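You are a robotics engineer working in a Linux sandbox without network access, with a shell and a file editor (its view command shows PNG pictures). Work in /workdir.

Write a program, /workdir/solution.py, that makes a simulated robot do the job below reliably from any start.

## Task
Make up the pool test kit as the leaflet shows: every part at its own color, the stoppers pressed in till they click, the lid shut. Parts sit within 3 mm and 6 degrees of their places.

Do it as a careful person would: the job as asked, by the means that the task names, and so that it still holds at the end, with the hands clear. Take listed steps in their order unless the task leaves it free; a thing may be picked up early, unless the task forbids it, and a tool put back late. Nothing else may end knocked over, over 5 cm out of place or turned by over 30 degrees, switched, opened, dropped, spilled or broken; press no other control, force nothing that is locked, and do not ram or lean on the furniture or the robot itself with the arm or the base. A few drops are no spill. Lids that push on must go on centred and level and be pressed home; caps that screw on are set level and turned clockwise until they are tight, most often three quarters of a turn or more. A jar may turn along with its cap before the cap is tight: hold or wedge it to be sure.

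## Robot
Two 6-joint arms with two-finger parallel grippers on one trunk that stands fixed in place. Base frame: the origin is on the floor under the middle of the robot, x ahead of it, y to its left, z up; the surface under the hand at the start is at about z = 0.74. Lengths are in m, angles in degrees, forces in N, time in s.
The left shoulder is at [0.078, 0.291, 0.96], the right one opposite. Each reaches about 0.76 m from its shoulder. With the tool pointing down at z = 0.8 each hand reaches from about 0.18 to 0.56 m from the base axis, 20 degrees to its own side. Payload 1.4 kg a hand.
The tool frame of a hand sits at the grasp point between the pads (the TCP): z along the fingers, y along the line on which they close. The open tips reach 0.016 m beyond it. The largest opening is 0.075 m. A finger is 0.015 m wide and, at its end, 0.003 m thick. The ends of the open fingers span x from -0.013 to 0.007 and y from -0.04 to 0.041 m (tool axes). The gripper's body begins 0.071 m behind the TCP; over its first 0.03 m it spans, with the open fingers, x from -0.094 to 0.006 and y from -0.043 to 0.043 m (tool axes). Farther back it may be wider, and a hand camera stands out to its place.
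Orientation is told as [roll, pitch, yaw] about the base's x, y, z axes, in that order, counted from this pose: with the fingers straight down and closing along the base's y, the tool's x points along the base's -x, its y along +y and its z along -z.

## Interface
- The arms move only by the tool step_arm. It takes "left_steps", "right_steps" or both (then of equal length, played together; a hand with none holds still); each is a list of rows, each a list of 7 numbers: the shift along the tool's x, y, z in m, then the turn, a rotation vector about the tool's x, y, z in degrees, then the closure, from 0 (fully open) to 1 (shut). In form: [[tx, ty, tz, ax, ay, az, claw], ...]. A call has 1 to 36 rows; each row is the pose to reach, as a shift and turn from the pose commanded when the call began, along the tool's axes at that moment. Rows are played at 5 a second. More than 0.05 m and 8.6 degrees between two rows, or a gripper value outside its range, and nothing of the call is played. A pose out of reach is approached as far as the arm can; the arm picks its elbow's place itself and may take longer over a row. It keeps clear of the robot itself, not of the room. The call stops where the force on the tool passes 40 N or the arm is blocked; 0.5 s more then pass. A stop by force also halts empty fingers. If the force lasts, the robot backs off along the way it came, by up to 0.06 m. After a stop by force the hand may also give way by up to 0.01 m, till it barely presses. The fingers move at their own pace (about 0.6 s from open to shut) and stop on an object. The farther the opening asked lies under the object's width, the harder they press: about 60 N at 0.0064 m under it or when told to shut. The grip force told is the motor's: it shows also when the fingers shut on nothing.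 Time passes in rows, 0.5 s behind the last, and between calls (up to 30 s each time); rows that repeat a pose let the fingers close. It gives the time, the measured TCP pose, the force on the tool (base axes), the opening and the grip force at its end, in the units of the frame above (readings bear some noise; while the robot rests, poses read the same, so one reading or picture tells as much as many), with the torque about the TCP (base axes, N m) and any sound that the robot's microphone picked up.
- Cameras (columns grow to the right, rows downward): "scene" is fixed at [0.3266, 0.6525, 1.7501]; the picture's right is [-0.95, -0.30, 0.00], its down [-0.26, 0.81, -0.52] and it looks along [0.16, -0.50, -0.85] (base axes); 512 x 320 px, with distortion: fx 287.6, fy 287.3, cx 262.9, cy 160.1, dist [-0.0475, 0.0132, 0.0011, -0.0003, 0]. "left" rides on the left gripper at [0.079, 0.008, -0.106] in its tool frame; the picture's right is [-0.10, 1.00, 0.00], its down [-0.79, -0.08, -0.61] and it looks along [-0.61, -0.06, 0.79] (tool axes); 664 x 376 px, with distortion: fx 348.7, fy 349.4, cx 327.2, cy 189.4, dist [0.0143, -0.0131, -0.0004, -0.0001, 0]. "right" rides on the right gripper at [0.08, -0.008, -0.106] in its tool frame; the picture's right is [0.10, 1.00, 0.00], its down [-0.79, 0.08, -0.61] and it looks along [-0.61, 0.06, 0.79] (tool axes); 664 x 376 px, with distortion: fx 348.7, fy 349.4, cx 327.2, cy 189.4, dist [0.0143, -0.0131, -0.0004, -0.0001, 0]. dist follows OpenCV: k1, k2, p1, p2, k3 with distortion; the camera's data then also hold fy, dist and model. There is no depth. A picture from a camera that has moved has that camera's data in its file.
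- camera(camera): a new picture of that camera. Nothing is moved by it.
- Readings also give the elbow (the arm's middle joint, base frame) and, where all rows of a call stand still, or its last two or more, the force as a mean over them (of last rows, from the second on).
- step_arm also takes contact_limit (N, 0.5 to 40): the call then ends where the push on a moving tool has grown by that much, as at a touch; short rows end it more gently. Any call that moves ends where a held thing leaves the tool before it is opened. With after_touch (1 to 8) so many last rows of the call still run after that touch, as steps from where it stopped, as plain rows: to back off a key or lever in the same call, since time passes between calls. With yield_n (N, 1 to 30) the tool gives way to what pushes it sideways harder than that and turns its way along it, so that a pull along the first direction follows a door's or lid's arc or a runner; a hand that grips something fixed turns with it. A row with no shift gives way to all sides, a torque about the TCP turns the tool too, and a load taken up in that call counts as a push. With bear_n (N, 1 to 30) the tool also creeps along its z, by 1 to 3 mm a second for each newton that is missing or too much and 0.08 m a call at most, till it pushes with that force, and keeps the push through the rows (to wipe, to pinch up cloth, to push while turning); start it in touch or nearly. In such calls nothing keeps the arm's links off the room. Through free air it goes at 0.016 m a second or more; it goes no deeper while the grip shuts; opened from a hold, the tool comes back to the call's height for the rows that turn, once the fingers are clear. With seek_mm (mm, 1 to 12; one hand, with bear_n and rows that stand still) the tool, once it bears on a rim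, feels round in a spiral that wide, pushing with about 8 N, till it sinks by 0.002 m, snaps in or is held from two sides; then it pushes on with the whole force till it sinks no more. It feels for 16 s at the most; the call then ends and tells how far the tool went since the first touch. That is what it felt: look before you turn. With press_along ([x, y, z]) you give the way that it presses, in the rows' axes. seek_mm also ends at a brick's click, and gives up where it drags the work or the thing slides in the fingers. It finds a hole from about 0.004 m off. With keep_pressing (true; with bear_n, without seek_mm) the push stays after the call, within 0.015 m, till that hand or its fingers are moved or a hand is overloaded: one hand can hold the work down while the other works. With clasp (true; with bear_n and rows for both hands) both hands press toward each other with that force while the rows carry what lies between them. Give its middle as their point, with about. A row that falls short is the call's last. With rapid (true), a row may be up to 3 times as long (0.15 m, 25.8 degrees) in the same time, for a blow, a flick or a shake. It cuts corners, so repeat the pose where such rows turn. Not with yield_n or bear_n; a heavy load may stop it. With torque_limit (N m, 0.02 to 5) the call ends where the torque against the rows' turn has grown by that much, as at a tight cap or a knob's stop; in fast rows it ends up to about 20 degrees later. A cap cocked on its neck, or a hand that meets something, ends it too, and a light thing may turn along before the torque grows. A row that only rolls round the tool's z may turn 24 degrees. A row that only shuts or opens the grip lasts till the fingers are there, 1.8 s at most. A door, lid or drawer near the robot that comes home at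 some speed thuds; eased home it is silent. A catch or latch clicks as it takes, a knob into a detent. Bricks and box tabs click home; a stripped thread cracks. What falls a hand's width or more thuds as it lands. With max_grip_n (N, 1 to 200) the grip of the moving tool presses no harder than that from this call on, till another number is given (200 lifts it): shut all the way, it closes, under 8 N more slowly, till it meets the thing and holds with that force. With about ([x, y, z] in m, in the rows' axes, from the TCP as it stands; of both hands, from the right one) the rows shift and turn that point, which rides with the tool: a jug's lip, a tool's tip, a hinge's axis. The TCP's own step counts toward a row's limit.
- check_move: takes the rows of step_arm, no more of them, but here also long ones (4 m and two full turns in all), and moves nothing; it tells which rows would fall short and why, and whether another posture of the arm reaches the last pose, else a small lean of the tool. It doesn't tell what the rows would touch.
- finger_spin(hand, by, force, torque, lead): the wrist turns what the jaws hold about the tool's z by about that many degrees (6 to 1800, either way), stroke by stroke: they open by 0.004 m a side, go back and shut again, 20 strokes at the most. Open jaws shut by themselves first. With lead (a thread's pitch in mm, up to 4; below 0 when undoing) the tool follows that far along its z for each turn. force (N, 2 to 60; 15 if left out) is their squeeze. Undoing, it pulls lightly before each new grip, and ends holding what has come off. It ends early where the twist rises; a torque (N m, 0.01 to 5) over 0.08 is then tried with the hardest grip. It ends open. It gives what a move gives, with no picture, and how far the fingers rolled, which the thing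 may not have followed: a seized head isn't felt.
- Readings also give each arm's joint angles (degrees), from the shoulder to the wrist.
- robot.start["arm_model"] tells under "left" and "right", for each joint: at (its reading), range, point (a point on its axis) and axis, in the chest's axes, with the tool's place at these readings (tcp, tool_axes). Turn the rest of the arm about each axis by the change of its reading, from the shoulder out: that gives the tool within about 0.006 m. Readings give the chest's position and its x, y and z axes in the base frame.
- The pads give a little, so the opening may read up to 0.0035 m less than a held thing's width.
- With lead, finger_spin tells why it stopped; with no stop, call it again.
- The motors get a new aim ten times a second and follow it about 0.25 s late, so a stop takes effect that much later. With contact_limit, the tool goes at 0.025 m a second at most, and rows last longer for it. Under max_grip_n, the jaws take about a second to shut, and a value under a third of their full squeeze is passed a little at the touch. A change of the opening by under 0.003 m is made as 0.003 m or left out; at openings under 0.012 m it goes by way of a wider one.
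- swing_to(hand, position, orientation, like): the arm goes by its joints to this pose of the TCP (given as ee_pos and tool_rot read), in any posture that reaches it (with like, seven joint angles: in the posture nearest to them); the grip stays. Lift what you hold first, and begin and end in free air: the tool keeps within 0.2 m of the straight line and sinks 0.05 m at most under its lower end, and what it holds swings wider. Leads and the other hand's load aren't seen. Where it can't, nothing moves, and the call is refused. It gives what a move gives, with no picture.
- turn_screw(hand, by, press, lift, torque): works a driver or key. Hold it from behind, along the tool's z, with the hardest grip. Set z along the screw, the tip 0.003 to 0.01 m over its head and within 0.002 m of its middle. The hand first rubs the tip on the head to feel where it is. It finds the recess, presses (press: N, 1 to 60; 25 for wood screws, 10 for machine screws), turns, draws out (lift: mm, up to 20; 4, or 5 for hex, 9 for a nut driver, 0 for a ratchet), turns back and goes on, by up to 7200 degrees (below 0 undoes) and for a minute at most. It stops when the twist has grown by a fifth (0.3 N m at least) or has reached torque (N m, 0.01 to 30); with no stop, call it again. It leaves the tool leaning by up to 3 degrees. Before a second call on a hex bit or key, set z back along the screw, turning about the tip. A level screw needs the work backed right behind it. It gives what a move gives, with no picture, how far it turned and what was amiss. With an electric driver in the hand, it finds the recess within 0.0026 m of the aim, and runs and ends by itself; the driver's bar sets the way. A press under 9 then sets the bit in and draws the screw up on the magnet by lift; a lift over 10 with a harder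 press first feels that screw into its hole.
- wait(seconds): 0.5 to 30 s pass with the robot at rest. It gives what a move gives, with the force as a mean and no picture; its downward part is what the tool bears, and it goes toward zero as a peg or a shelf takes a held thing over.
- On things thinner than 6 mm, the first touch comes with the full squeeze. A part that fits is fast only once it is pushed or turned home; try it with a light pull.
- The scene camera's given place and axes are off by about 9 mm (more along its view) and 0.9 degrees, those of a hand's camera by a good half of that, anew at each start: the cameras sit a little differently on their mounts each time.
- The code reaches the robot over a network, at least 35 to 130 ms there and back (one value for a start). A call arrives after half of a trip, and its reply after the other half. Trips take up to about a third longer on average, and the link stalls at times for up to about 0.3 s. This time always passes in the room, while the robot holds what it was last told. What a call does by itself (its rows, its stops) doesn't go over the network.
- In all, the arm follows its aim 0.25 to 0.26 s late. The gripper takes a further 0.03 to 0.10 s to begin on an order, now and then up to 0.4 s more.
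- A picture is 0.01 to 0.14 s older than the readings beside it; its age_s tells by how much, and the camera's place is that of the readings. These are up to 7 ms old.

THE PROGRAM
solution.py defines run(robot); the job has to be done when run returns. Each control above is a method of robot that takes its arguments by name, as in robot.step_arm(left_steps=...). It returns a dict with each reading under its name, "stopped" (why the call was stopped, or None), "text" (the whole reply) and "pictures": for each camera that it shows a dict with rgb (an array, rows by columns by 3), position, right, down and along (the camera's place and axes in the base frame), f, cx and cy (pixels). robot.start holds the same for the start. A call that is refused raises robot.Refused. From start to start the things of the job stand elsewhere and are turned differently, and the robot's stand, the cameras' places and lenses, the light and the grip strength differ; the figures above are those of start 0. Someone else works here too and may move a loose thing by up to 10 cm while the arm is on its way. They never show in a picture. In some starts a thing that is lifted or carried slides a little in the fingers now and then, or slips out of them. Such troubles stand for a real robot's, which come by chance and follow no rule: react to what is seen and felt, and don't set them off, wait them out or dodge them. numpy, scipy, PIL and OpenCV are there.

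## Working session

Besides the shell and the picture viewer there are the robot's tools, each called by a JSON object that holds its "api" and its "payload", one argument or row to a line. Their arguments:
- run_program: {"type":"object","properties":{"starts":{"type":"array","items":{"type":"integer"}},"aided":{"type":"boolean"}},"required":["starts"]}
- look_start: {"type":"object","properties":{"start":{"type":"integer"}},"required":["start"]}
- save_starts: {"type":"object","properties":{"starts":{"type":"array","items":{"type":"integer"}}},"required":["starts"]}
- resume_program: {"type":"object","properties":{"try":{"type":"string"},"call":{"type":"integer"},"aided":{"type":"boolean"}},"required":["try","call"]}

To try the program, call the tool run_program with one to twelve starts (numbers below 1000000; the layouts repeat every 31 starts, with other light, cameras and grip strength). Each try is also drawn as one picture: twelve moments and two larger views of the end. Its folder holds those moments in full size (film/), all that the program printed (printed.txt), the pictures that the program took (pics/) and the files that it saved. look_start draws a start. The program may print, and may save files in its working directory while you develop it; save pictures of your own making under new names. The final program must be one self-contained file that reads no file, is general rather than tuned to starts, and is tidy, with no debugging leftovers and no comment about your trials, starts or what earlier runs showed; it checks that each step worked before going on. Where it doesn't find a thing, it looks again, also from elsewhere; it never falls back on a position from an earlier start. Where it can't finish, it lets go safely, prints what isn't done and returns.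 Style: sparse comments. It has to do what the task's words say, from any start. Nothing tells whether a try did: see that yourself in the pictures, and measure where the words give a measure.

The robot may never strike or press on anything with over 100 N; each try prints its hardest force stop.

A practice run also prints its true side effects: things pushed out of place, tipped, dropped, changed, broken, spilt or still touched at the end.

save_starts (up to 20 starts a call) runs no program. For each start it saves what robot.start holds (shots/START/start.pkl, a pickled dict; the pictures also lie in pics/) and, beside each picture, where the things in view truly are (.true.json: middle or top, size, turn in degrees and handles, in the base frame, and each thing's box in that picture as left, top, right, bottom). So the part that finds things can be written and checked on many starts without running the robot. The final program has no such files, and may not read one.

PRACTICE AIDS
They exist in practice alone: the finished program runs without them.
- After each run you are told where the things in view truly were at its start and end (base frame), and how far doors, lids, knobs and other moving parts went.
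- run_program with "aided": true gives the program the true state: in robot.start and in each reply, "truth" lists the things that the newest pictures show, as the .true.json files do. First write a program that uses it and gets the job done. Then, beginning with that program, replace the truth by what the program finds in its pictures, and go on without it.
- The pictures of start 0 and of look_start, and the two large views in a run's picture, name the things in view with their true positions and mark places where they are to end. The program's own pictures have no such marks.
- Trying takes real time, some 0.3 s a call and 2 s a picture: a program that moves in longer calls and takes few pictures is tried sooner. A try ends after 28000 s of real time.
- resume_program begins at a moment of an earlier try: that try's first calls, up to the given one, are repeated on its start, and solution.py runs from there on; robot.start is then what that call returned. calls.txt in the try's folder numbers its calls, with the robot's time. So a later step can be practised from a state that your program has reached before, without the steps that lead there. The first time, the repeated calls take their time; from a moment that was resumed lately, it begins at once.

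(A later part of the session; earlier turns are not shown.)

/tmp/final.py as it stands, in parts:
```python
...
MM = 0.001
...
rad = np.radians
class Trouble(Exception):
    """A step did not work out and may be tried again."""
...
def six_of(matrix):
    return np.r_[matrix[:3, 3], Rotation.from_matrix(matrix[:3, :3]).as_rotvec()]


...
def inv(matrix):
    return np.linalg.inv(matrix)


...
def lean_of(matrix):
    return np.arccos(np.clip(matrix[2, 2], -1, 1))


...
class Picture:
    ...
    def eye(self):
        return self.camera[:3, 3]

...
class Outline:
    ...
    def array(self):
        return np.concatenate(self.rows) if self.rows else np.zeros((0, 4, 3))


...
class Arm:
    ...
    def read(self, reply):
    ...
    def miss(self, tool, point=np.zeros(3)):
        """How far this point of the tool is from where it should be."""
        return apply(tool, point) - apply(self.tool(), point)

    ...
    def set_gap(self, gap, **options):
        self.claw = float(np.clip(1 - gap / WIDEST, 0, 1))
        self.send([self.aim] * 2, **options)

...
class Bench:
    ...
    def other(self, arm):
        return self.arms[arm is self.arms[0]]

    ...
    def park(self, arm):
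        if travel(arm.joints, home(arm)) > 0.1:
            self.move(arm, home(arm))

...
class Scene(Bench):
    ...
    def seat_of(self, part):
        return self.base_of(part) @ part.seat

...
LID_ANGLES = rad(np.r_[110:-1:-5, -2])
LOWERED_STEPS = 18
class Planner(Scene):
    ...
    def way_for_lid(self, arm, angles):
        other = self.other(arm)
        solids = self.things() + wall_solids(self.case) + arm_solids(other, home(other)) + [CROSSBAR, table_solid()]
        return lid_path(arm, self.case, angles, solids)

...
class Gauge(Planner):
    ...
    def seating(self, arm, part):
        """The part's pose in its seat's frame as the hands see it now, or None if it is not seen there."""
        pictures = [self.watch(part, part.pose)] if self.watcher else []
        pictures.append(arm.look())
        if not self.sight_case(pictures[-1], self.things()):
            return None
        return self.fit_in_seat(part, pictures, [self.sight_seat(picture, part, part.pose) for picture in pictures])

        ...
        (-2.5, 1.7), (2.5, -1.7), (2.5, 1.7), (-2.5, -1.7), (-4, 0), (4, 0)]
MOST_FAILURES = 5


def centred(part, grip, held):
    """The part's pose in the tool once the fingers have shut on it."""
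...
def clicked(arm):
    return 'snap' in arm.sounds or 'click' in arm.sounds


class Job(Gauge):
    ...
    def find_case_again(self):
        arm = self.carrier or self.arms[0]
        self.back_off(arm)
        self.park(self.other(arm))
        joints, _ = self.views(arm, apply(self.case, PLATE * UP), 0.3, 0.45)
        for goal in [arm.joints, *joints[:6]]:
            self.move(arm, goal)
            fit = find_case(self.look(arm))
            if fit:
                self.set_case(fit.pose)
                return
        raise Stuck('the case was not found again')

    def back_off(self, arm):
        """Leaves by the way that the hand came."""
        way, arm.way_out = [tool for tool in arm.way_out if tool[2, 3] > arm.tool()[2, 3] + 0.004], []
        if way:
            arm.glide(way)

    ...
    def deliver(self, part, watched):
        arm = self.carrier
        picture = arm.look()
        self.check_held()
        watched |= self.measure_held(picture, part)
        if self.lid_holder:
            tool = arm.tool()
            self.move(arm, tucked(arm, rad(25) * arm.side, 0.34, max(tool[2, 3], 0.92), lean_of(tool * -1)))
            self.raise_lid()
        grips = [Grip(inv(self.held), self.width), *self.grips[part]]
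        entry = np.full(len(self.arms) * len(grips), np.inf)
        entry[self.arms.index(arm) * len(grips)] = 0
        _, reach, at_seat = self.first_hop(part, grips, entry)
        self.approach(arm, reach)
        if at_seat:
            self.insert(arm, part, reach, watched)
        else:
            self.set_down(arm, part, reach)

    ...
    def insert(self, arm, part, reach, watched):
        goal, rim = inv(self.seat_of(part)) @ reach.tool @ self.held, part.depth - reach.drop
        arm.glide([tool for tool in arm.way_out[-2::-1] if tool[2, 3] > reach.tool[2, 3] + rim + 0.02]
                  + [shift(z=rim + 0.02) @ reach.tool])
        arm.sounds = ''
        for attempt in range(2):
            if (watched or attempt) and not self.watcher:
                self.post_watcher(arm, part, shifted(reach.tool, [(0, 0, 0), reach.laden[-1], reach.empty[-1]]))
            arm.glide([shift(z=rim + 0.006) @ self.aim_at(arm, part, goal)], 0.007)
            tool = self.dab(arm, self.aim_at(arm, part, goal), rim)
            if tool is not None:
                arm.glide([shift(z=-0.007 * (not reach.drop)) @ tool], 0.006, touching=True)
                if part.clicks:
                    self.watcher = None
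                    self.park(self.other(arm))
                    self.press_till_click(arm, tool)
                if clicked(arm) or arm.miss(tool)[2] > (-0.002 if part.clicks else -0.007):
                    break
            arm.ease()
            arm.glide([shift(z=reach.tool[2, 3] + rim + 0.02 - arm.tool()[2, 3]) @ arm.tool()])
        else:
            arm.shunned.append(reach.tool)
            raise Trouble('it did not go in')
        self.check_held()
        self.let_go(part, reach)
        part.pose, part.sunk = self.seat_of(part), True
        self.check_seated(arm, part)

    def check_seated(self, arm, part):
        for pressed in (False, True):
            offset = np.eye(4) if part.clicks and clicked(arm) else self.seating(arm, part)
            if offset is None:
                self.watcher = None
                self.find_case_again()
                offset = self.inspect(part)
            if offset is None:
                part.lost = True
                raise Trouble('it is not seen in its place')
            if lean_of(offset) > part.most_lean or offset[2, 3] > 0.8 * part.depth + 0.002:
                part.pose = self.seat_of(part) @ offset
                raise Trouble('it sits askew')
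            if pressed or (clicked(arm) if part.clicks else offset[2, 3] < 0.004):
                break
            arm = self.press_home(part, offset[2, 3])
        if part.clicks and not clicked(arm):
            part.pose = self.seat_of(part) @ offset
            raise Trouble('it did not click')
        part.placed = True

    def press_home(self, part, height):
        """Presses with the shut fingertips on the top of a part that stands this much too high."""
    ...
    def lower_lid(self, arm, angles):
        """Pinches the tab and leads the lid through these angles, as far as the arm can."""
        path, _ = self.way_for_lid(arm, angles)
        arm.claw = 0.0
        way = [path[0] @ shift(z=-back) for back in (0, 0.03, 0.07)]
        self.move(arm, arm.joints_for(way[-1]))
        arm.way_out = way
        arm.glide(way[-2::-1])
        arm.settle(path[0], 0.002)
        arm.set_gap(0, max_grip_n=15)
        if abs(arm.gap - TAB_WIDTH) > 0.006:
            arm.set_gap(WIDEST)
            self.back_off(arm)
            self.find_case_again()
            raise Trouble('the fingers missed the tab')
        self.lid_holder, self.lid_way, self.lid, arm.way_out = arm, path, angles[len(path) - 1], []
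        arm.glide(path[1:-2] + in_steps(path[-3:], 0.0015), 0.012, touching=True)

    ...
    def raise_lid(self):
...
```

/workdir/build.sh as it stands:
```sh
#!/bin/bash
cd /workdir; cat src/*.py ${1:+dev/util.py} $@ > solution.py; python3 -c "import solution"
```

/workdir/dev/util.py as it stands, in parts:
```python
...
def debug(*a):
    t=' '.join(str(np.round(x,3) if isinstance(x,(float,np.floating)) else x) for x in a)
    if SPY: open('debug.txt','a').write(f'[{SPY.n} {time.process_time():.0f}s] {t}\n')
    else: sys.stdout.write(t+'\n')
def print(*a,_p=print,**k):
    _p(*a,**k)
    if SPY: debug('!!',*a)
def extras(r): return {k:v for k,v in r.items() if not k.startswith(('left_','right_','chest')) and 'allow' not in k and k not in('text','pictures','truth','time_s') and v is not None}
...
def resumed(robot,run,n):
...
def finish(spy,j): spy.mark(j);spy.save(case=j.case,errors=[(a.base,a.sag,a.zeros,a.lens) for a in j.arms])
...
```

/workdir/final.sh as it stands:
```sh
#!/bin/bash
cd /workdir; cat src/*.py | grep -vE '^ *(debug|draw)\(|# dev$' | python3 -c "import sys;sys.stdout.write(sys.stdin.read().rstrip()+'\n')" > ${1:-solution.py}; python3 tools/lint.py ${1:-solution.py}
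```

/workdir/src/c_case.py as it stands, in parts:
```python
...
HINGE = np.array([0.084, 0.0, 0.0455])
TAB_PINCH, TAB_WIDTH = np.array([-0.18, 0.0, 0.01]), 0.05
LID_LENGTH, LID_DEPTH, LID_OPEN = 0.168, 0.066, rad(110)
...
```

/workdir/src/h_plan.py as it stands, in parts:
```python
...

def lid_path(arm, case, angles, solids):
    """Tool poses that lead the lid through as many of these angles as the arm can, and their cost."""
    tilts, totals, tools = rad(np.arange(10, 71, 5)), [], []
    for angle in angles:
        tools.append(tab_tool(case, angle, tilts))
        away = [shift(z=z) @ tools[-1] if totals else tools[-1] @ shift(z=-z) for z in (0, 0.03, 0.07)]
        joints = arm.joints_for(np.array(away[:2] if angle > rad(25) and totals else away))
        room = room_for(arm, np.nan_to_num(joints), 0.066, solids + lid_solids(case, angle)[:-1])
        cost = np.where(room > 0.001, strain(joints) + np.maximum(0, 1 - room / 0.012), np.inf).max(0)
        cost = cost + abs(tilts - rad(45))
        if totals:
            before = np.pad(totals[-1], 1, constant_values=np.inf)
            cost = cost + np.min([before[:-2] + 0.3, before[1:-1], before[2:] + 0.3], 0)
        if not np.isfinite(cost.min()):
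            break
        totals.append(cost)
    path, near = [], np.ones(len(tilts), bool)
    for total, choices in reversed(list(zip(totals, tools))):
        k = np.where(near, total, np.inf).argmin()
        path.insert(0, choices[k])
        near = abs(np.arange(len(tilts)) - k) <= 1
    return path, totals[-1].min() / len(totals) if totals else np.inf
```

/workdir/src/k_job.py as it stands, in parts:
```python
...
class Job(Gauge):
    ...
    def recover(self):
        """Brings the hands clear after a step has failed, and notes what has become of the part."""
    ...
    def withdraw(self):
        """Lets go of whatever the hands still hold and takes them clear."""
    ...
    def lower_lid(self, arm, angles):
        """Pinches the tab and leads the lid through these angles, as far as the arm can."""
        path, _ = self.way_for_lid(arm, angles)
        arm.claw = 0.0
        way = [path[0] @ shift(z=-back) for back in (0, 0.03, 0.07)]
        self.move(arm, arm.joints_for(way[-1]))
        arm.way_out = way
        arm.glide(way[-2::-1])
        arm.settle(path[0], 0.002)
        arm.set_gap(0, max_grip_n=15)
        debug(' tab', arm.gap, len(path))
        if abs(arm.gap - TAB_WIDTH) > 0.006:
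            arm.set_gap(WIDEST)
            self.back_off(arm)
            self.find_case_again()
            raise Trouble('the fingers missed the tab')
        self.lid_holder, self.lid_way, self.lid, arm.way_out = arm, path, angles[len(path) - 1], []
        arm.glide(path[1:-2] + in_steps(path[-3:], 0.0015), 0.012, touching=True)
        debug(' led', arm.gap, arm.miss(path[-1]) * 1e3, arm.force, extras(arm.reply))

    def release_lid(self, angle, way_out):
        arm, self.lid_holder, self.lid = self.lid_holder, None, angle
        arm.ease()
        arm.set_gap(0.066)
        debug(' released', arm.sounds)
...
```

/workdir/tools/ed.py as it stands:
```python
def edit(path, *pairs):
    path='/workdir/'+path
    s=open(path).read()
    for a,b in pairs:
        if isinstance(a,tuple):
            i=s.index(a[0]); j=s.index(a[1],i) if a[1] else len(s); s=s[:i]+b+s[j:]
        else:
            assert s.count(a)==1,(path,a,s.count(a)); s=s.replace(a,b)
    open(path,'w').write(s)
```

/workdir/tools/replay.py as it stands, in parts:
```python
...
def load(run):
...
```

```bash
cd /workdir; sed -n '174,299p' runs/055_start17/debug.txt | cut -c1-165
```

```text
[421 171s] TOPPLED red slide true [0.322, -0.273, 0.751] tilt 90 z [0.74, 0.762]
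[421 171s] survey 5 0.0 0.0
[438 174s]  candidates red slide ['0.32 0.399,-0.304 2', '0.32 0.298,-0.253 2', '0.14 0.346,-0.248 0']
[438 174s] survey 2 0.0 0.0
[444 176s] survey 2 0.0 0.0
[450 179s]  closer ['0.41 0.358,-0.272 0', '0.50 0.319,-0.250 0']
[450 180s]  plan 1.224 entry 0.189 own 0.0 station 0 1
[450 180s] red slide right tilt 15.0 0.004 lid False open 0.028
[453 180s]  seen 0.906 87 [  3.15   1.82  -0.33  -3.49  -0.05 -11.07]
[456 180s]  seen 0.509 58 [-1.36 -1.01  0.01 -8.93 -0.38 -6.57]
[457 180s]  gap 0.0 [-0.2  0.1  0.9]
[458 180s] !! red slide: the fingers missed it.
[459 180s] survey 4 0.0 0.0
[473 183s]  candidates red slide ['0.39 0.311,-0.373 0', '0.27 0.299,-0.239 2', '0.21 0.266,-0.237 2']
[473 183s] survey 2 0.0 0.0
[479 186s] survey 2 0.0 0.0
[485 189s]  closer ['0.23 0.365,-0.274 0', '0.39 0.359,-0.272 0']
[485 189s] survey 6 0.512 0.326
[505 195s]  candidates red slide ['0.47 0.294,-0.251 2', '0.39 0.387,-0.295 2', '0.34 0.274,-0.241 2']
[505 195s] survey 2 0.0 0.0
[511 199s] survey 2 0.0 0.0
[517 202s] survey 2 0.0 0.0
[523 205s]  closer ['0.34 0.310,-0.244 0', '0.38 0.296,-0.251 2', '0.26 0.299,-0.236 2']
[523 205s] survey 12 0.19 0.047
[561 224s]  candidates red slide ['0.22 0.463,0.434 0', '0.19 0.402,-0.283 2', '0.14 0.440,0.392 0']
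[561 224s]  closer []
[561 224s] !! FAILED red slide the red slide was not found
[562 227s]  plan 1.333 entry 0.202 own 0.8 station 0 1
[562 227s] yellow stopper right tilt 15.0 0.024 lid False open 0.048
[565 227s]  seen 0.87 20 [ 2.16  0.67 -0.29 -0.13  0.15  0.03]
[568 227s]  seen 0.765 26 [ 1.31 -0.46 -0.42 -0.31 -0.35  0.07]
[569 227s]  gap 22.2 [0.2 0.5 1.1]
[576 228s] TOPPLED yellow stopper 
[576 228s] survey 5 0.0 0.0
[593 237s]  candidates yellow stopper ['0.59 0.300,-0.324 0', '0.58 0.300,-0.312 1', '0.51 0.300,-0.339 2']
[593 237s] survey 2 0.0 0.0
[599 247s] survey 2 0.0 0.0
[605 256s] survey 2 0.0 0.0
[611 266s]  closer ['0.66 0.299,-0.310 2', '0.62 0.300,-0.311 2', '0.76 0.299,-0.310 2']
[611 267s]  plan 7.92 entry 5.011 own 2.55 station 0 1
[611 267s] yellow stopper right tilt 65.0 0.024 lid False open 0.048
[614 267s]  seen 0.897 35 [ 0.27  0.03  1.2   0.1  14.75  0.  ]
[617 267s]  seen 0.949 37 [ 1.03 -0.09 -0.15 -0.35  2.21  0.  ]
[619 267s]  gap 21.9 [-0.1 -0.5  0.4]
[622 267s]  held 0.73 27 -0.107 [0.2  0.16 0.48 0.57 0.38 0.15] 
[622 267s]  plan 0.199 entry 0.0 own 0.0 station 0 1
[625 268s]  watcher 0.875 1.0 [-0.19  0.11  0.08]
[627 268s]  held 0.676 25 -0.222 [ 0.24  0.19  0.51  2.16 -1.09 -0.14] 
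[627 268s]  case right 0.8 8 [ 1.45 -1.17 -0.59  0.3   0.68 -1.8 ]
[629 268s]  case left 0.987 74 [-1.22 -0.11  1.01  1.48 -0.89  3.  ]
[629 268s]  side 0.808 21 -0.096 [ -0.67  -0.7    1.5    0.62 -18.94   0.01]
[629 268s]  held 0.784 29 -0.267 [ 0.58  0.23 -0.03  2.17  2.16 -0.1 ] 
[629 269s]  host 0.786 154 [-0.03  1.38  0.7  -7.22 -0.31 -8.59]
[629 269s]  rel [ -1.68   1.3   26.88   1.78 -14.6    8.95]
[632 269s]  held 0.73 27 -0.265 [ 0.51  0.3  -0.05  1.5   2.13  0.15] 
[632 269s]  case right 0.857 36 [ 0.43  0.78 -0.76  1.25  0.82 -1.61]
[634 269s]  case left 0.974 74 [-1.14 -0.28  1.23  1.36 -1.14  3.07]
[634 269s]  side 0.708 17 -0.015 [-0.52 -0.11  0.86 -0.11 22.67  0.  ]
[634 269s]  held 0.784 29 -0.278 [ 0.82  0.32 -0.74 -0.07 -8.76  0.53] 
[634 270s]  host 0.741 186 [-0.11  0.76 -0.17  2.89 -0.08 -2.42]
[634 270s]  rel [ 0.01 -1.46 13.56  7.72 11.48 -4.4 ]
[635 270s]  dab (0, 0) [ 1.68  1.89 -4.74] [0.  0.  3.8]
[636 270s]  down [-1.33 -1.93 -1.19] [-2.2 -2.7  6.1]
[638 270s]  press 0.02 [-6.13 -5.85  0.06] [-2.6 -2.8  9.1] 
[639 270s]  press 0.028 [-8.83 -8.03  0.72] [-3.4 -3.8 10.8] 
[644 270s]  case right 0.0 0 [ 0.49  0.91 -0.86  1.6   0.12 -1.86]
[644 270s]  host 0.099 7 [ 0.05 -0.14 -0.08  0.63  0.29 -0.3 ]
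[644 271s]  done 0.571 [(5, np.int64(9))] [   0.25    0.04    2.38 -409.24    3.69   -0.76] 
[644 271s] !! yellow stopper: it sits askew.
[644 273s]  plan 3.897 entry 1.12 own 2.55 station 0 1
[644 273s] yellow stopper right tilt 45.0 0.024 lid False open 0.048
[647 273s]  seen 0.576 19 [-10.85   3.36   2.31  17.62   9.58 -10.96]
[650 273s]  seen 0.233 7 [-0.08  0.05  0.41  8.13 -2.92  2.82]
[651 273s]  gap 0.0 [-0.8 -1.3  2.2]
[652 273s] !! yellow stopper: the fingers missed it.
[653 273s] survey 4 0.0 0.0
[666 275s]  candidates yellow stopper []
[666 275s] survey 6 0.659 0.415
[685 290s]  candidates yellow stopper ['0.00 0.317,-0.324 0', '0.00 0.329,-0.280 0', '-0.05 0.320,-0.327 1']
[685 290s]  closer []
[685 290s] survey 12 0.229 0.082
[723 316s]  candidates yellow stopper ['0.69 0.289,0.231 1', '0.54 0.299,0.241 2', '0.41 0.281,0.240 2']
[723 317s]  plan 5.028 entry 3.873 own 0.8 station 0 1
[723 317s] yellow stopper left tilt 25.0 0.024 lid False open 0.048
[727 317s]  seen 0.077 2 [ 2.15  1.16 -1.97 -0.   -4.4  -2.53]
[730 318s]  seen 0.0 0 [0. 0. 0. 0. 0. 0.]
[731 318s]  gap 0.0 [-1.   0.6 -0.4]
[732 318s] !! yellow stopper: the fingers missed it.
[733 318s] survey 5 0.0 0.0
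[748 325s]  candidates yellow stopper ['0.42 0.303,0.226 2', '0.35 0.293,0.227 0', '0.32 0.286,0.209 1']
[748 325s] survey 2 0.0 0.0
[754 335s] survey 2 0.0 0.0
[760 345s] survey 2 0.0 0.0
[766 352s]  closer ['0.54 0.291,0.229 0', '0.48 0.288,0.223 0', '0.64 0.289,0.223 0']
[766 354s]  plan 7.149 entry 4.368 own 2.55 station 0 1
[766 354s] yellow stopper right tilt 45.0 0.024 lid False open 0.048
[770 354s]  seen 0.842 16 [ 0.99  1.45  0.45 -0.02  0.18  0.03]
[775 355s]  seen 0.786 22 [-1.62 -5.42  0.7   0.23  0.34 -0.22]
[777 355s]  gap 0.0 [ 0.5  0.4 -0.6]
[778 355s] !! yellow stopper: the fingers missed it.
[779 355s] survey 5 0.02 0.0
[795 363s]  candidates yellow stopper ['0.32 0.302,0.228 2', '0.28 0.297,0.209 2', '0.28 0.285,0.220 2']
[795 363s] survey 2 0.0 0.0
[801 371s] survey 2 0.0 0.0
[807 380s] survey 2 0.0 0.0
[813 388s]  closer ['0.31 0.291,0.227 0', '0.40 0.292,0.225 0', '0.36 0.309,0.218 2']
[813 388s] survey 6 0.444 0.311
[832 402s]  candidates yellow stopper ['0.57 0.281,0.218 2', '0.51 0.303,0.227 2', '0.50 0.290,0.224 0']
[832 402s] survey 2 0.0 0.0
[839 413s] survey 2 0.0 0.0
[845 423s] survey 2 0.0 0.0
[851 433s]  closer ['0.64 0.280,0.222 2', '0.45 0.291,0.227 0', '0.60 0.291,0.224 0']
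[851 434s]  plan inf entry inf own 4.333 station 0 1
[851 434s] !! yellow stopper: no grip brings it to its place.
[851 434s] survey 4 0.041 0.0
[864 443s]  candidates yellow stopper ['0.57 0.291,0.229 0', '0.38 0.292,0.211 1', '0.32 0.303,0.228 2']
[864 443s] survey 2 0.0 0.0
[871 452s] survey 2 0.0 0.0
[877 462s]  closer ['0.44 0.294,0.224 0', '0.69 0.290,0.225 0']
[877 465s]  plan 9.174 entry 6.393 own 2.55 station 0 1
[877 465s] yellow stopper right tilt 45.0 0.024 lid False open 0.048
[881 465s]  seen 0.8 16 [ 0.05 -0.69  0.25  0.02  0.13  0.  ]
[884 465s]  seen 0.786 22 [-2.34 -5.28  0.73  0.16  0.09 -0.2 ]
[886 465s]  gap 0.0 [ 0.4  0.6 -1. ]
[887 465s] !! yellow stopper: the fingers missed it.
[888 465s] !! FAILED yellow stopper the yellow stopper could not be put in its place
```

```bash
cd /workdir; python3 - <<'EOF'
import pickle,numpy as np
L=pickle.load(open('runs/055_start17/log.pkl','rb'))
for n,k,kw,r in L['moves']:
    if 213<n<=220 or 245<=n<=254 or 266<=n<=270:
        h='left' if 'left_steps' in kw else 'right' if 'right_steps' in kw else '-'
        print(n,k,h,len(kw.get(h+'_steps',[])),'L',r['left_ee_pos'],r['left_tool_rot'],r['left_contact_force'],r['left_finger_gap'],'R',r['right_ee_pos'],r['stopped'],r.get('heard'))
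for e in L['log']:
    if 200<e['n']<330:
        for t in e['truth'] or []:
            if 'lid' in t['name'] or 'case' in t['name'] or 'tube' in t['name'] or 'brown' in t['name']: print(e['n'],t['name'][:14],t.get('centre'),t.get('now'),end=' | ')
        print()
EOF
```

```text
214 step_arm right 13 L [0.2778, 0.3886, 1.0204] [-0.1, -13.6, 25.6] [-0.2, -0.5, -0.6] 0.0 R [0.2433, -0.3953, 1.0176] None None
215 step_arm left 20 L [0.5229, -0.0765, 0.9936] [-20.1, -71.3, 22.0] [-1.3, 2.0, 0.4] 0.075 R [0.2432, -0.3952, 1.0176] None None
216 step_arm left 7 L [0.5906, -0.0768, 0.9723] [-21.2, -71.9, 22.8] [-3.2, 3.2, -1.0] 0.075 R [0.2432, -0.3952, 1.0175] None None
217 step_arm left 2 L [0.5903, -0.0754, 0.9713] [-18.9, -71.7, 21.0] [-0.4, 0.0, 0.7] 0.0498 R [0.2431, -0.3952, 1.0175] None None
218 step_arm left 36 L [0.3782, -0.087, 0.911] [-9.0, -47.1, 10.5] [1.2, -4.5, 1.7] 0.0498 R [0.2429, -0.3952, 1.0175] None None
219 step_arm left 18 L [0.3659, -0.0879, 0.8922] [-9.1, -47.0, 10.4] [0.7, -0.4, 0.3] 0.0498 R [0.2429, -0.3952, 1.0174] None None
220 step_arm right 15 L [0.3658, -0.0878, 0.8919] [-9.1, -47.0, 10.4] [0.7, 0.6, 0.9] 0.0498 R [0.6383, -0.2142, 0.8543] None None
245 step_arm right 5 L [0.2758, 0.3861, 1.0214] [0.1, -13.0, 25.4] [0.7, -0.1, 0.8] 0.0 R [0.57, -0.3167, 0.9056] None None
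246 wait - 0 L [0.2757, 0.3861, 1.0213] [0.1, -13.0, 25.4] [1.4, 0.5, -0.5] 0.0 R [0.5701, -0.3164, 0.9059] None None
248 step_arm right 16 L [0.2753, 0.3861, 1.0212] [0.1, -12.9, 25.5] [-0.2, 0.6, 0.7] 0.0 R [0.2431, -0.3967, 1.0168] None None
249 step_arm left 20 L [0.523, -0.0777, 0.9973] [-21.6, -71.4, 23.4] [4.0, -5.5, 1.3] 0.075 R [0.2431, -0.3966, 1.0168] None None
250 step_arm left 7 L [0.5888, -0.0759, 0.9711] [-21.3, -71.8, 23.1] [-2.5, 3.3, -1.0] 0.075 R [0.243, -0.3967, 1.0168] None None
251 step_arm left 2 L [0.5894, -0.0756, 0.9665] [-19.1, -71.7, 20.8] [-1.0, 0.2, 0.5] 0.0501 R [0.2429, -0.3967, 1.0167] None None
252 step_arm left 36 L [0.408, -0.0826, 0.9778] [-14.4, -58.0, 17.3] [1.6, -1.1, 14.3] 0.0501 R [0.2428, -0.3967, 1.0167] None None
253 step_arm left 18 L [0.4022, -0.0835, 0.9762] [-17.6, -60.2, 21.1] [-0.2, 2.8, 18.4] 0.0501 R [0.2427, -0.3967, 1.0166] None None
254 step_arm right 15 L [0.4021, -0.0835, 0.9762] [-17.7, -60.3, 21.2] [0.6, 1.8, 17.7] 0.0501 R [0.6363, -0.2159, 0.8546] None None
267 step_arm right 14 L [0.4017, -0.0837, 0.9761] [-17.8, -60.3, 21.3] [-0.4, 3.1, 17.7] 0.0501 R [0.3496, -0.454, 0.9058] None None
268 step_arm left 30 L [0.5831, -0.083, 0.9661] [-18.8, -70.4, 19.2] [-1.1, -0.9, 0.7] 0.0501 R [0.3495, -0.454, 0.9056] None None
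269 step_arm left 2 L [0.583, -0.0843, 0.9663] [-19.2, -70.4, 19.5] [1.3, -2.4, 0.4] 0.0501 R [0.3495, -0.454, 0.9056] None None
270 step_arm left 2 L [0.5819, -0.0835, 0.964] [-18.8, -70.4, 19.1] [0.5, -0.2, 0.0] 0.066 R [0.3494, -0.454, 0.9056] None None
202 large brown re [0.303, -0.121, 0.788] None | 202 red color slid [0.431, -0.329, 0.79] None | 202 yellow color s [0.453, -0.284, 0.79] None | 202 sample tube [0.452, -0.138, 0.782] None | 
205 large brown re [0.303, -0.121, 0.788] None | 205 red color slid [0.431, -0.329, 0.79] None | 205 yellow color s [0.453, -0.284, 0.79] None | 205 sample tube [0.452, -0.138, 0.782] None | 
222 large brown re [0.303, -0.121, 0.788] None | 222 red color slid [0.431, -0.329, 0.79] None | 222 yellow color s [0.453, -0.284, 0.79] None | 222 sample tube [0.452, -0.138, 0.782] None | 
231 large brown re [0.303, -0.121, 0.788] None | 231 red color slid [0.431, -0.329, 0.79] None | 231 yellow color s [0.453, -0.284, 0.79] None | 231 sample tube [0.451, -0.139, 0.782] None | 
235 large brown re [0.303, -0.121, 0.788] None | 235 red color slid [0.431, -0.329, 0.79] None | 235 yellow color s [0.453, -0.284, 0.79] None | 235 sample tube [0.451, -0.139, 0.782] None | 
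238 large brown re [0.303, -0.121, 0.788] None | 238 red color slid [0.431, -0.329, 0.79] None | 238 yellow color s [0.453, -0.284, 0.79] None | 238 sample tube [0.451, -0.139, 0.782] None | 
241 large brown re [0.303, -0.121, 0.788] None | 241 red color slid [0.431, -0.329, 0.79] None | 241 yellow color s [0.453, -0.284, 0.79] None | 241 sample tube [0.451, -0.139, 0.782] None | 
244 large brown re [0.303, -0.121, 0.788] None | 244 red color slid [0.431, -0.329, 0.79] None | 244 yellow color s [0.453, -0.284, 0.79] None | 244 sample tube [0.451, -0.139, 0.782] None | 
247 large brown re [0.303, -0.121, 0.788] None | 247 red color slid [0.431, -0.329, 0.79] None | 247 yellow color s [0.453, -0.284, 0.79] None | 247 sample tube [0.451, -0.139, 0.782] None | 
256 large brown re [0.256, -0.124, 0.788] None | 256 red color slid [0.431, -0.329, 0.79] None | 256 yellow color s [0.453, -0.284, 0.79] None | 256 sample tube [0.358, -0.139, 0.782] None | 
260 large brown re [0.256, -0.124, 0.788] None | 260 red color slid [0.431, -0.329, 0.79] None | 260 yellow color s [0.453, -0.284, 0.79] None | 260 sample tube [0.359, -0.139, 0.782] None | 
266 large brown re [0.256, -0.124, 0.788] None | 266 red color slid [0.431, -0.329, 0.79] None | 266 yellow color s [0.453, -0.284, 0.79] None | 266 sample tube [0.359, -0.139, 0.782] None | 
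276 large brown re [0.256, -0.124, 0.788] None | 276 red color slid [0.431, -0.329, 0.79] None | 276 yellow color s [0.453, -0.284, 0.79] None | 276 sample tube [0.431, -0.147, 0.782] None | 
284 large brown re [0.256, -0.124, 0.788] None | 284 yellow color s [0.453, -0.284, 0.79] None | 284 sample tube [0.431, -0.147, 0.782] None | 
287 large brown re [0.256, -0.124, 0.788] None | 287 yellow color s [0.453, -0.284, 0.79] None | 287 sample tube [0.431, -0.147, 0.782] None | 
291 large brown re [0.256, -0.124, 0.788] None | 291 yellow color s [0.453, -0.284, 0.79] None | 291 sample tube [0.431, -0.147, 0.782] None | 
295 large brown re [0.256, -0.124, 0.788] None | 295 red color slid [0.431, -0.329, 0.79] None | 295 yellow color s [0.453, -0.284, 0.79] None | 295 sample tube [0.431, -0.147, 0.782] None | 
298 large brown re [0.256, -0.124, 0.788] None | 298 yellow color s [0.453, -0.284, 0.79] None | 298 sample tube [0.431, -0.147, 0.782] None | 
301 large brown re [0.256, -0.124, 0.788] None | 301 red color slid [0.431, -0.329, 0.79] None | 301 yellow color s [0.453, -0.284, 0.79] None | 301 sample tube [0.431, -0.147, 0.782] None | 
304 large brown re [0.256, -0.124, 0.788] None | 304 red color slid [0.431, -0.329, 0.79] None | 304 yellow color s [0.453, -0.284, 0.79] None | 304 sample tube [0.431, -0.147, 0.782] None | 
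309 large brown re [0.256, -0.124, 0.788] None | 309 yellow color s [0.453, -0.284, 0.79] None | 309 sample tube [0.431, -0.147, 0.782] None | 
311 large brown re [0.256, -0.124, 0.788] None | 311 red color slid [0.431, -0.329, 0.79] None | 311 yellow color s [0.453, -0.284, 0.79] None | 311 sample tube [0.431, -0.147, 0.782] None | 
314 large brown re [0.256, -0.124, 0.788] None | 314 red color slid [0.431, -0.329, 0.79] None | 314 yellow color s [0.453, -0.284, 0.79] None | 314 sample tube [0.431, -0.147, 0.782] None | 
316 large brown re [0.256, -0.124, 0.788] None | 316 red color slid [0.431, -0.329, 0.79] None | 316 yellow color s [0.453, -0.284, 0.79] None | 316 sample tube [0.431, -0.147, 0.782] None | 
323 large brown re [0.256, -0.124, 0.788] None | 323 red color slid [0.431, -0.329, 0.79] None | 323 yellow color s [0.453, -0.284, 0.79] None | 323 sample tube [0.431, -0.147, 0.782] None | 
325 large brown re [0.256, -0.124, 0.788] None | 325 red color slid [0.431, -0.329, 0.79] None | 325 yellow color s [0.453, -0.284, 0.79] None | 325 sample tube [0.431, -0.147, 0.782] None | 
329 large brown re [0.256, -0.124, 0.788] None | 329 red color slid [0.431, -0.329, 0.79] None | 329 yellow color s [0.453, -0.284, 0.79] None | 329 sample tube [0.431, -0.147, 0.782] None | 
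```

```bash
cd /workdir; sed -n '305,412p' runs/055_start17/debug.txt | cut -c1-150
```

```text
[903 468s] TOPPLED red stopper true [0.294, -0.414, 0.752] tilt 90 z [0.735, 0.769]
[903 468s] survey 4 0.0 0.0
[917 474s]  candidates red stopper ['0.69 0.312,-0.392 2', '0.59 0.316,-0.415 1', '0.49 0.315,-0.404 0']
[917 474s] survey 2 0.0 0.0
[923 483s]  closer ['0.75 0.313,-0.392 2']
[923 483s]  plan 7.674 entry 4.978 own 2.3 station 0 1
[923 483s] red stopper right tilt 60.0 0.024 lid False open 0.048
[926 484s]  seen 0.872 34 [-1.04 -0.17  0.09  0.12 24.26  0.  ]
[929 484s]  seen 0.848 39 [ 1.16 -0.06  0.72  0.2   0.15 -0.  ]
[930 484s]  gap 21.9 [-0.3 -0.2 -0.2]
[933 484s]  held 0.783 36 -0.313 [0.22 0.18 1.09 0.78 1.9  0.13] true [0.294, -0.415, 0.861] tilt 90 z [0.844, 0.878]
[933 484s]  plan 1.306 entry 0.0 own 0.0 station 0 1
[936 484s]  watcher 0.81 1.0 [-0.2   0.09  0.07]
[938 485s]  held 0.696 32 -0.223 [ 0.11  0.17  1.04  2.06  1.47 -0.2 ] true [0.375, -0.045, 0.853] tilt 0 z [0.842, 0.864]
[938 485s]  case right 0.0 0 [0. 0. 0. 0. 0. 0.]
[940 485s]  case left 0.287 41 [5.9  6.39 3.79 5.07 2.12 0.44]
[940 485s]  side 0.889 16 -0.138 [-3.61 -0.96  2.94  0.08 -2.43  0.  ]
[940 485s]  held 0.696 32 -0.275 [ 0.53  0.16  0.36  2.06  4.13 -0.22] true [0.375, -0.045, 0.853] tilt 0 z [0.842, 0.864]
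[940 485s]  host 0.0 0 [ 0.  0.  0. -0. -0.  0.]
[940 485s]  rel [-2.92 -0.11 27.47  6.97  5.65 -1.8 ]
[943 485s]  held 0.522 24 -0.359 [ 1.32  0.28  0.48  2.85  1.64 -0.21] true [0.376, -0.043, 0.838] tilt 1 z [0.827, 0.849]
[943 485s]  case right 0.15 3 [ 1.97  1.16  2.07  1.68 -2.28 -1.98]
[945 485s]  case left 0.285 41 [ 5.7   6.82  3.35  6.89  3.76 -0.02]
[945 486s]  side 0.824 14 -0.118 [-1.9  -1.16  0.83 -0.43  2.7   0.  ]
[945 486s]  held 0.478 22 -0.389 [ 1.43  0.28  0.24  2.43  0.6  -0.13] true [0.376, -0.043, 0.838] tilt 1 z [0.827, 0.849]
[945 486s]  host 0.019 4 [ 0.   -0.08 -0.1   0.33  0.61 -0.18]
[945 486s]  rel [-0.48 -0.31 12.82  0.31 -0.23  0.27]
[946 486s]  dab (0, 0) [5.31 5.16 3.08] [-0.5 -1.4  4.4]
[947 486s]  dab (0, 0) [3.87 3.04 3.12] [-0.5 -0.3  4.1]
[948 486s]  dab (-1.7, 0) [2.29 4.39 2.76] [-3.4 -1.8  5.8]
[949 486s]  dab (1.7, 0) [2.19 0.39 2.87] [-1.1 -1.7  4.9]
[950 486s]  dab (0, 1.5) [1.29 1.99 3.07] [ 1.8 -2.   4.6]
[951 486s]  dab (0, -1.5) [3.3  1.59 3.05] [-1.4 -0.9  4.8]
[952 486s]  dab (-2.5, 1.7) [-0.21  3.13  2.78] [-0.3 -0.8  5.6]
[953 486s]  dab (2.5, -1.7) [ 1.84 -1.81  2.87] [-1.7 -1.   6. ]
[954 486s]  dab (2.5, 1.7) [-0.83 -1.82  2.82] [-1.3  0.2  4.4]
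[955 486s]  dab (-2.5, -1.7) [2.23 3.21 3.11] [-0.5 -0.7  4.4]
[956 486s]  dab (-4, 0) [0.45 4.04 3.2 ] [-0.7 -0.9  5.7]
[957 486s]  dab (4, 0) [ 0.06 -4.16  2.97] [-1.1 -1.   5.4]
[961 486s]  held 0.783 36 -0.384 [ 0.75  0.17  0.18  2.38  5.97 -0.28] true [0.374, -0.046, 0.853] tilt 3 z [0.841, 0.864]
[961 486s]  case right 0.0 0 [-0.1   1.6  -1.64 -1.63 -0.57 -0.55]
[963 486s]  case left 0.257 37 [ 4.98  6.41  3.99  3.57  1.23 -1.52]
[963 486s]  side 0.895 17 -0.116 [-0.36 -1.31 -0.47 -0.39 -0.45 -0.  ]
[963 486s]  held 0.783 36 -0.382 [ 0.68  0.16  0.25  2.51  2.71 -0.34] true [0.374, -0.046, 0.853] tilt 3 z [0.841, 0.864]
[963 487s]  host 0.02 3 [-0.07  0.35  0.   -1.08 -0.22  0.  ]
[963 487s]  rel [ -5.22  -0.77  27.51 -24.42 -37.85  12.97]
[966 487s]  held 0.587 27 -0.416 [ 1.54  0.29  0.36  3.23 -0.57 -0.29] true [0.374, -0.042, 0.837] tilt 0 z [0.826, 0.848]
[966 487s]  case right 0.182 4 [ 2.01  1.62  2.11  1.56 -2.17 -2.52]
[968 487s]  case left 0.278 40 [ 4.53  6.39  4.24  2.   -0.84 -2.01]
[968 487s]  side 0.895 17 -0.101 [-1.35 -1.56 -0.14 -0.29 15.5   0.  ]
[968 487s]  held 0.587 27 -0.416 [ 1.43  0.26  0.29  4.3  -2.09 -0.59] true [0.374, -0.042, 0.837] tilt 0 z [0.826, 0.848]
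[968 487s]  host 0.019 4 [ 0.   -0.15  0.1   0.31 -0.48 -0.06]
[968 487s]  rel [ 0.07  0.63 11.37  6.64 13.44 -2.6 ]
[969 487s]  dab (0, 0) [4.64 4.59 3.15] [-1.2 -0.8  5.1]
[970 487s]  dab (0, 0) [3.92 4.08 2.64] [-0.5 -2.   7.5]
[971 487s]  dab (-1.7, 0) [2.58 4.86 2.87] [-4.  -2.8  6. ]
[972 487s]  dab (1.7, 0) [ 0.97 -0.6   2.64] [ 0.4 -1.6  6.5]
[973 487s]  dab (0, 1.5) [0.31 1.26 3.05] [-2.9 -1.7  6.3]
[974 487s]  dab (0, -1.5) [0.91 1.43 3.  ] [ 0.2 -1.6  6.2]
[975 487s]  dab (-2.5, 1.7) [-0.32  3.37  2.73] [-0.5 -1.7  5.2]
[976 487s]  dab (2.5, -1.7) [ 2.94 -2.21  3.  ] [-0.7 -2.2  5.4]
[977 487s]  dab (2.5, 1.7) [-0.9  -2.17  2.93] [-1.2 -0.8  4.8]
[978 487s]  dab (-2.5, -1.7) [2.3  2.65 2.76] [-1.7 -2.3  5.5]
[979 487s]  dab (-4, 0) [0.57 5.41 2.93] [ 0.7 -1.   5. ]
[980 487s]  dab (4, 0) [ 1.01 -4.64  2.94] [-0.8 -1.   5.6]
[982 487s] !! red stopper: it did not go in.
[986 487s]  held 0.739 34 -0.269 [ 1.3   0.13  0.31  2.86 -7.24 -0.47] true [0.378, -0.045, 0.867] tilt 0 z [0.856, 0.878]
[986 488s]  plan 1.864 entry 0.0 own 0.0 station 0 1
[990 488s]  watcher 0.871 1.0 [-0.13  0.19  0.07]
[992 488s]  held 0.63 29 -0.675 [1.14 0.56 0.15 2.76 8.22 0.25] true [0.376, -0.045, 0.854] tilt 1 z [0.843, 0.865]
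[992 488s]  case right 0.4 2 [ 0.22  1.14  2.83  2.51 -0.08 -0.04]
[994 489s]  case left 0.153 31 [ 4.5   4.92  0.83  0.83  1.66 -0.58]
[994 489s]  side 0.95 19 -0.133 [-2.27 -1.98  2.77  0.98 -3.65  0.  ]
[994 489s]  held 0.609 28 -0.711 [ 1.31  0.54 -0.47  2.7   6.49  0.19] true [0.376, -0.045, 0.854] tilt 1 z [0.843, 0.865]
[994 489s]  host 0.243 28 [-0.56  0.85  0.76 -4.37  4.31 -3.48]
[994 489s]  rel [-0.99 -0.68 27.1  -3.46 12.53 -1.57]
[997 489s]  held 0.413 19 -0.527 [ 1.21  0.38 -0.49 -1.5   1.99  0.93] true [0.376, -0.043, 0.84] tilt 1 z [0.829, 0.851]
[997 489s]  case right 0.0 0 [ 0.35  0.8  -1.14 -0.94 -0.11 -0.39]
[999 490s]  case left 0.168 34 [ 4.11  5.97  1.13  2.97  0.91 -5.17]
[999 490s]  side 0.889 16 -0.153 [-1.47 -2.1   0.7   0.2  10.17 -0.  ]
[999 490s]  held 0.435 20 -0.611 [ 1.36  0.4  -0.71 -1.9   1.83  1.01] true [0.376, -0.043, 0.84] tilt 1 z [0.829, 0.851]
[999 490s]  host 0.421 8 [ 0.29  0.35  0.01 -1.01  0.95 -1.61]
[999 490s]  rel [-0.01 -0.38 13.47 -4.28  7.35  1.18]
[1000 490s]  dab (0, 0) [5.13 3.78 1.51] [-1.5 -0.9  4.4]
[1001 490s]  dab (0, 0) [4.15 2.57 1.41] [-3.4 -2.9  4.6]
[1002 490s]  dab (-1.7, 0) [3.92 4.47 1.52] [-2.5 -2.2  4.8]
[1003 490s]  dab (1.7, 0) [2.63 1.02 1.71] [-2.1 -0.6  4.7]
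[1004 490s]  dab (0, 1.5) [1.75 2.34 1.63] [0.2 0.5 5.2]
[1005 490s]  dab (0, -1.5) [ 1.97 -1.68  1.46] [-1.4 -1.5  5.4]
[1006 490s]  dab (-2.5, 1.7) [3.5  3.53 1.73] [-1.7 -1.4  5.2]
[1007 490s]  dab (2.5, -1.7) [ 0.62 -1.7   1.41] [-1.6 -0.7  4.3]
[1008 490s]  dab (2.5, 1.7) [-3.59 -0.45  1.16] [-1.5 -1.9  4.7]
[1009 490s]  dab (-2.5, -1.7) [3.93 1.65 1.61] [-2.3 -1.9  4.2]
[1010 490s]  dab (-4, 0) [2.49 3.42 1.31] [-1.7 -1.1  4.4]
[1011 490s]  dab (4, 0) [-7.24 -5.93 -6.49] [-2.2 -2.1  4.9]
[1012 490s]  down [-3.44 -2.06 -0.19] [-2.9 -1.8  7.6]
[1014 490s]  press 0.02 [-9.33 -7.2   0.59] [-3.1 -2.2  6.3] 
[1015 490s]  press 0.028 [-12.65  -9.83   1.25] [-2.8 -1.8  7.9] 
[1020 490s]  case right 0.0 0 [ 0.47  1.28 -1.58 -1.31 -0.26 -0.59]
[1020 491s]  host 0.076 5 [-0.    0.1   0.08 -0.21  0.52 -0.33]
[1020 492s]  done 0.158 [(3, np.int64(33))] [0. 0. 0. 0. 0. 0.] true [0.327, -0.011, 0.751] tilt 180 z [0.74, 0.762]
[1029 493s] survey 2 0.0 0.0
[1035 493s]  case left 0.96 190 [-1.73 -1.19 -0.28  2.95  1.53 -4.01]
[1035 493s]  host 0.765 156 [-0.13  0.48 -0.24 -4.55  1.76  1.77]
[1035 493s]  case left 1.0 181 [-0.61 -0.87  0.89 -0.41  0.83 -2.37]
[1035 494s]  host 0.616 90 [-0.3  -0.07 -0.12  0.06 -0.15 -0.34]
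[1035 496s]  done 0.132 [(2, np.int64(27)), (2, np.int64(21))] [0. 0. 0. 0. 0. 0.] true [0.327, -0.011, 0.751] tilt 180 z [0.74, 0.762]
[1035 496s] !! red stopper: it is not seen in its place.
```

```bash
cd /workdir/tools && cat > e.py <<'EOF'
from ed import edit
edit('src/c_case.py',("np.array([-0.18, 0.0, 0.01]), 0.05","np.array([-0.183, 0.0, 0.01]), 0.05"))
edit('src/k_job.py',
("arm.set_gap(0, max_grip_n=15)","arm.set_gap(0, max_grip_n=8)"),
("""        debug(' led', arm.gap, arm.miss(path[-1]) * 1e3, arm.force, extras(arm.reply))
""","""        debug(' led', arm.gap, arm.miss(path[-1]) * 1e3, arm.force, extras(arm.reply))
        if np.linalg.norm(arm.miss(path[-1])) > 0.03 or abs(arm.gap - TAB_WIDTH) > 0.006:
            self.raise_lid()
            self.find_case_again()
            raise Trouble('the lid did not follow the hand')
"""),
("""                if part.clicks:
                    self.watcher = None
                    self.park(self.other(arm))
""","""                if part.clicks and lean_of(-tool) < STEEPEST_PRESS:
                    self.watcher = None
                    self.park(self.other(arm))
"""),
("""            arm.shunned.append(reach.tool)
            raise Trouble('it did not go in')
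""","""            arm.shunned.append(reach.tool)
            self.find_case_again()
            raise Trouble('it did not go in')
"""),
("""            offset = np.eye(4) if part.clicks and clicked(arm) else self.seating(arm, part)
            if offset is None:
                self.watcher = None
""","""            if part.clicks and clicked(arm):
                break
            offset = None if part.clicks else self.seating(arm, part)
            if offset is None:
"""),
("""            if pressed or (clicked(arm) if part.clicks else offset[2, 3] < 0.004):
                break
            arm = self.press_home(part, offset[2, 3])
        if part.clicks and not clicked(arm):
            part.pose = self.seat_of(part) @ offset
            raise Trouble('it did not click')
        part.placed = True
""","""            if pressed and part.clicks:
                part.pose = self.seat_of(part) @ offset
                raise Trouble('it did not click')
            if pressed or offset[2, 3] < 0.004 and not part.clicks:
                break
            arm = self.press_home(part, offset[2, 3])
        part.placed = True
"""),
("""        arm = self.carrier or self.arms[0]
        self.back_off(arm)
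""","""        arm, self.watcher = self.carrier or self.arms[0], None
        self.back_off(arm)
"""),
("MOST_FAILURES = 5\n","MOST_FAILURES = 5\n# A hand that leans more than this shoves the case along when it presses.\nSTEEPEST_PRESS = rad(48)\n"),
("lean_of(tool * -1)","lean_of(-tool)"))
EOF
python3 e.py; cd ..; ./final.sh /tmp/final.py; grep -h -A3 'stopper \(left\|right\) tilt' runs/05[0-4]*/debug.txt | grep tilt | awk '{print $7}' | sort -n | uniq -c | tr '\n' ' '; grep -h ' led' runs/0[3-5]*/debug.txt | cut -c1-90 | awk '{$1="";$2="";print}' | head -50
```

```text
undefined []
unused local outline 736 {'glare'}
2554 lines
      1 0.0       1 10.0      33 15.0      11 20.0      12 25.0       1 30.0       1 50.0       1 55.0       2 70.0       1 130.0   led 0.05 [ 0.05 0.64 -0.8 ] [-1.4 1.3 -0.3] {}
  led 0.05 [-1.55 -1.87 -0.09] [ 0.5 -1. 0. ] {}
  led 0.05 [-1.25 -0.32 -0.4 ] [1.2 0.2 0.2] {}
  led 0.05 [-0.53 -0.86 -1.27] [-0.8 1.3 -0.6] {}
  led 0.05 [ 0.33 -1.64 1. ] [ 0.4 -0.4 -0.1] {}
  led 0.05 [-0.53 0.48 -0.95] [-1.2 0.2 0.8] {}
  led 0.05 [-1.19 1.24 -1.05] [ 0.3 -0.4 0. ] {}
  led 0.05 [0.63 0.66 0.96] [0. 0.1 0.5] {}
  led 0.05 [-3.78 1.11 -2.43] [1.8 0.6 0.1] {}
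  led 0.05 [-1.48 0.33 -0.36] [0.5 0.8 0.2] {}
  led 0.05 [-0.35 -0.61 -2.66] [-1.3 0.3 2.3] {}
  led 0.05 [-0.74 -1.2 -0.77] [0.2 0.1 0.8] {}
  led 0.05 [-2.45 0.17 -0.29] [-3.6 2.5 1.3] {}
  led 0.05 [ 0.09 -1.46 0.95] [0.3 1.6 0.4] {}
  led 0.05 [ 0. 1.24 -0.98] [ 1.3 -2.6 0.2] {}
  led 0.05 [-0.41 -1.63 0.67] [ 1.4 -0.4 0.6] {}
  led 0.05 [ 2.85 -1.07 1.23] [-1.8 1. 2.5] {}
  led 0.05 [ 1.3 -1.97 -0.29] [-0.3 1.9 2.6] {'heard': 'thud'}
  led 0.05 [-1.95 -1.04 -1.94] [ 1.8 -0.1 -0.9] {}
  led 0.05 [-1.22 0.54 0.44] [-0.8 -2.7 -1.8] {}
  led 0.05 [-0.41 -0.95 -0.57] [1. 1.6 0.2] {}
  led 0.05 [-1.43 -0.24 -1.26] [-0.2 -0.5 -0.5] {}
  led 0.05 [1.08 0.54 1.02] [0.7 0. 0.7] {'heard': 'thud'}
  led 0.05 [0.44 2.12 0.11] [-0.2 0. 1.3] {}
  led 0.05 [-0.51 -1.68 1.45] [0. 0. 0.4] {}
  led 0.05 [ 1.14 -0.22 -4.64] [-2. -1.7 6.1] {}
  led 0.05 [-2.46 -1.7 -6.14] [-1.5 -1. 5.9] {}
  led 0.05 [-2.65 1.95 -2.49] [-0.2 -1.5 1.4] {}
  led 0.05 [-0.15 1.47 1.17] [ 0. 0.1 -0.1] {}
  led 0.05 [-3.68 0.41 -1.33] [0.1 0.8 0.1] {}
  led 0.05 [-0.84 1.33 -2.51] [0. 0.5 0.7] {}
  led 0.05 [-0.44 1.13 -1.82] [-0.8 0.7 1.2] {}
  led 0.05 [-2.14 -2.5 -6.75] [-1.6 -2. 6.3] {}
  led 0.05 [-2.98 0.74 -4.97] [ 0.5 -0.4 4.3] {}
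  led 0.05 [-2.34 -1.74 -5.64] [-1.2 -1.4 5.5] {}
  led 0.05 [-1.73 -1.37 -1.64] [1.2 0.7 0.5] {}
  led 0.05 [-1.35 0.09 -0.8 ] [ 0.7 -2.3 0.8] {}
  led 0.05 [-3.82 -0.53 -1.65] [-1.2 1.5 0.8] {}
  led 0.05 [ 0.51 0.21 -4.96] [-1.3 1.4 4.4] {}
  led 0.05 [-0.15 0.31 -1.19] [-1.3 0.8 1.3] {}
  led 0.05 [-4.15 0.2 -3.45] [-0.3 0.9 0.6] {}
  led 0.05 [-2.38 0.35 -0.43] [0.3 0.7 0.6] {}
  led 0.05 [-0.07 1.18 -1.11] [0.3 0. 0.5] {}
  led 0.05 [ 0.51 1.4 -7.19] [-2.5 0.8 5.4] {}
  led 0.05 [-1.92 0.49 -3.26] [ 0.7 -0.4 0.3] {}
  led 0.05 [-39.11 -2.64 -85.04] [-0.2 2.8 18.4] {}
```

```bash
cd /workdir/tools && cat > e.py <<'EOF'
from ed import edit
edit('src/k_job.py',
("""            self.raise_lid()
            self.find_case_again()
            raise Trouble('the lid did not follow the hand')
""","""            self.raise_lid()
            if self.lid == LID_OPEN:
                self.find_case_again()
            raise Trouble('the lid did not follow the hand')
"""))
EOF
python3 e.py; cd ..; cat > dev/x18.py <<'EOF'
RUN,MARK=open('/workdir/dev/which.txt').read().split()[:2]
OFFS=[float(n) for n in open('/workdir/dev/which.txt').read().split()[2:]]
def run(robot):
    spy,j=resumed(robot,RUN,int(MARK));base=TAB_PINCH.copy()
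    try:
        for k,off in enumerate(OFFS):
            TAB_PINCH[0]=base[0]-off*MM
            ways=[(len(j.way_for_lid(a,LID_ANGLES[:LOWERED_STEPS])[0]),a) for a in j.arms]
            n,arm=ways[k%2] if ways[k%2][0]>9 else ways[1-k%2]
            before=j.case;j.park(j.other(arm));arm.sounds=''
            try:
                j.lower_lid(arm,LID_ANGLES[:LOWERED_STEPS]);m=arm.miss(j.lid_way[-1])*1e3;g=arm.gap
                j.raise_lid()
            except Trouble as t: print(t);j.recover();m=g=None
            j.find_case_again()
            print(off,arm.name,n,m,g,'case moved',six_of(inv(before)@j.case)[[0,1,5]]*1e3,arm.sounds)
    finally: j.withdraw();finish(spy,j)
EOF
python3 - <<'EOF'
import re
s=open('/workdir/src/h_plan.py').read()
print(s[s.index('def lid_path'):][:100])
import pickle
for r in ['052_start17','052_start19','054_start32','054_start34','054_start37','054_start40','054_start44','054_start45']:
    print(r,sorted(pickle.load(open(f'/workdir/runs/{r}/log.pkl','rb'))['marks'])[:1])
EOF
echo "052_start17 100 0 0 -3 -3 3 3 6 6" > dev/which.txt; ./build.sh dev/x18.py
```

```text
def lid_path(arm, case, angles, solids):
    """Tool poses that lead the lid through as many of thes
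052_start17 [100]
052_start19 [94]
054_start32 [103]
054_start34 [155]
054_start37 [108]
054_start40 [97]
054_start44 [111]
054_start45 [107]
```

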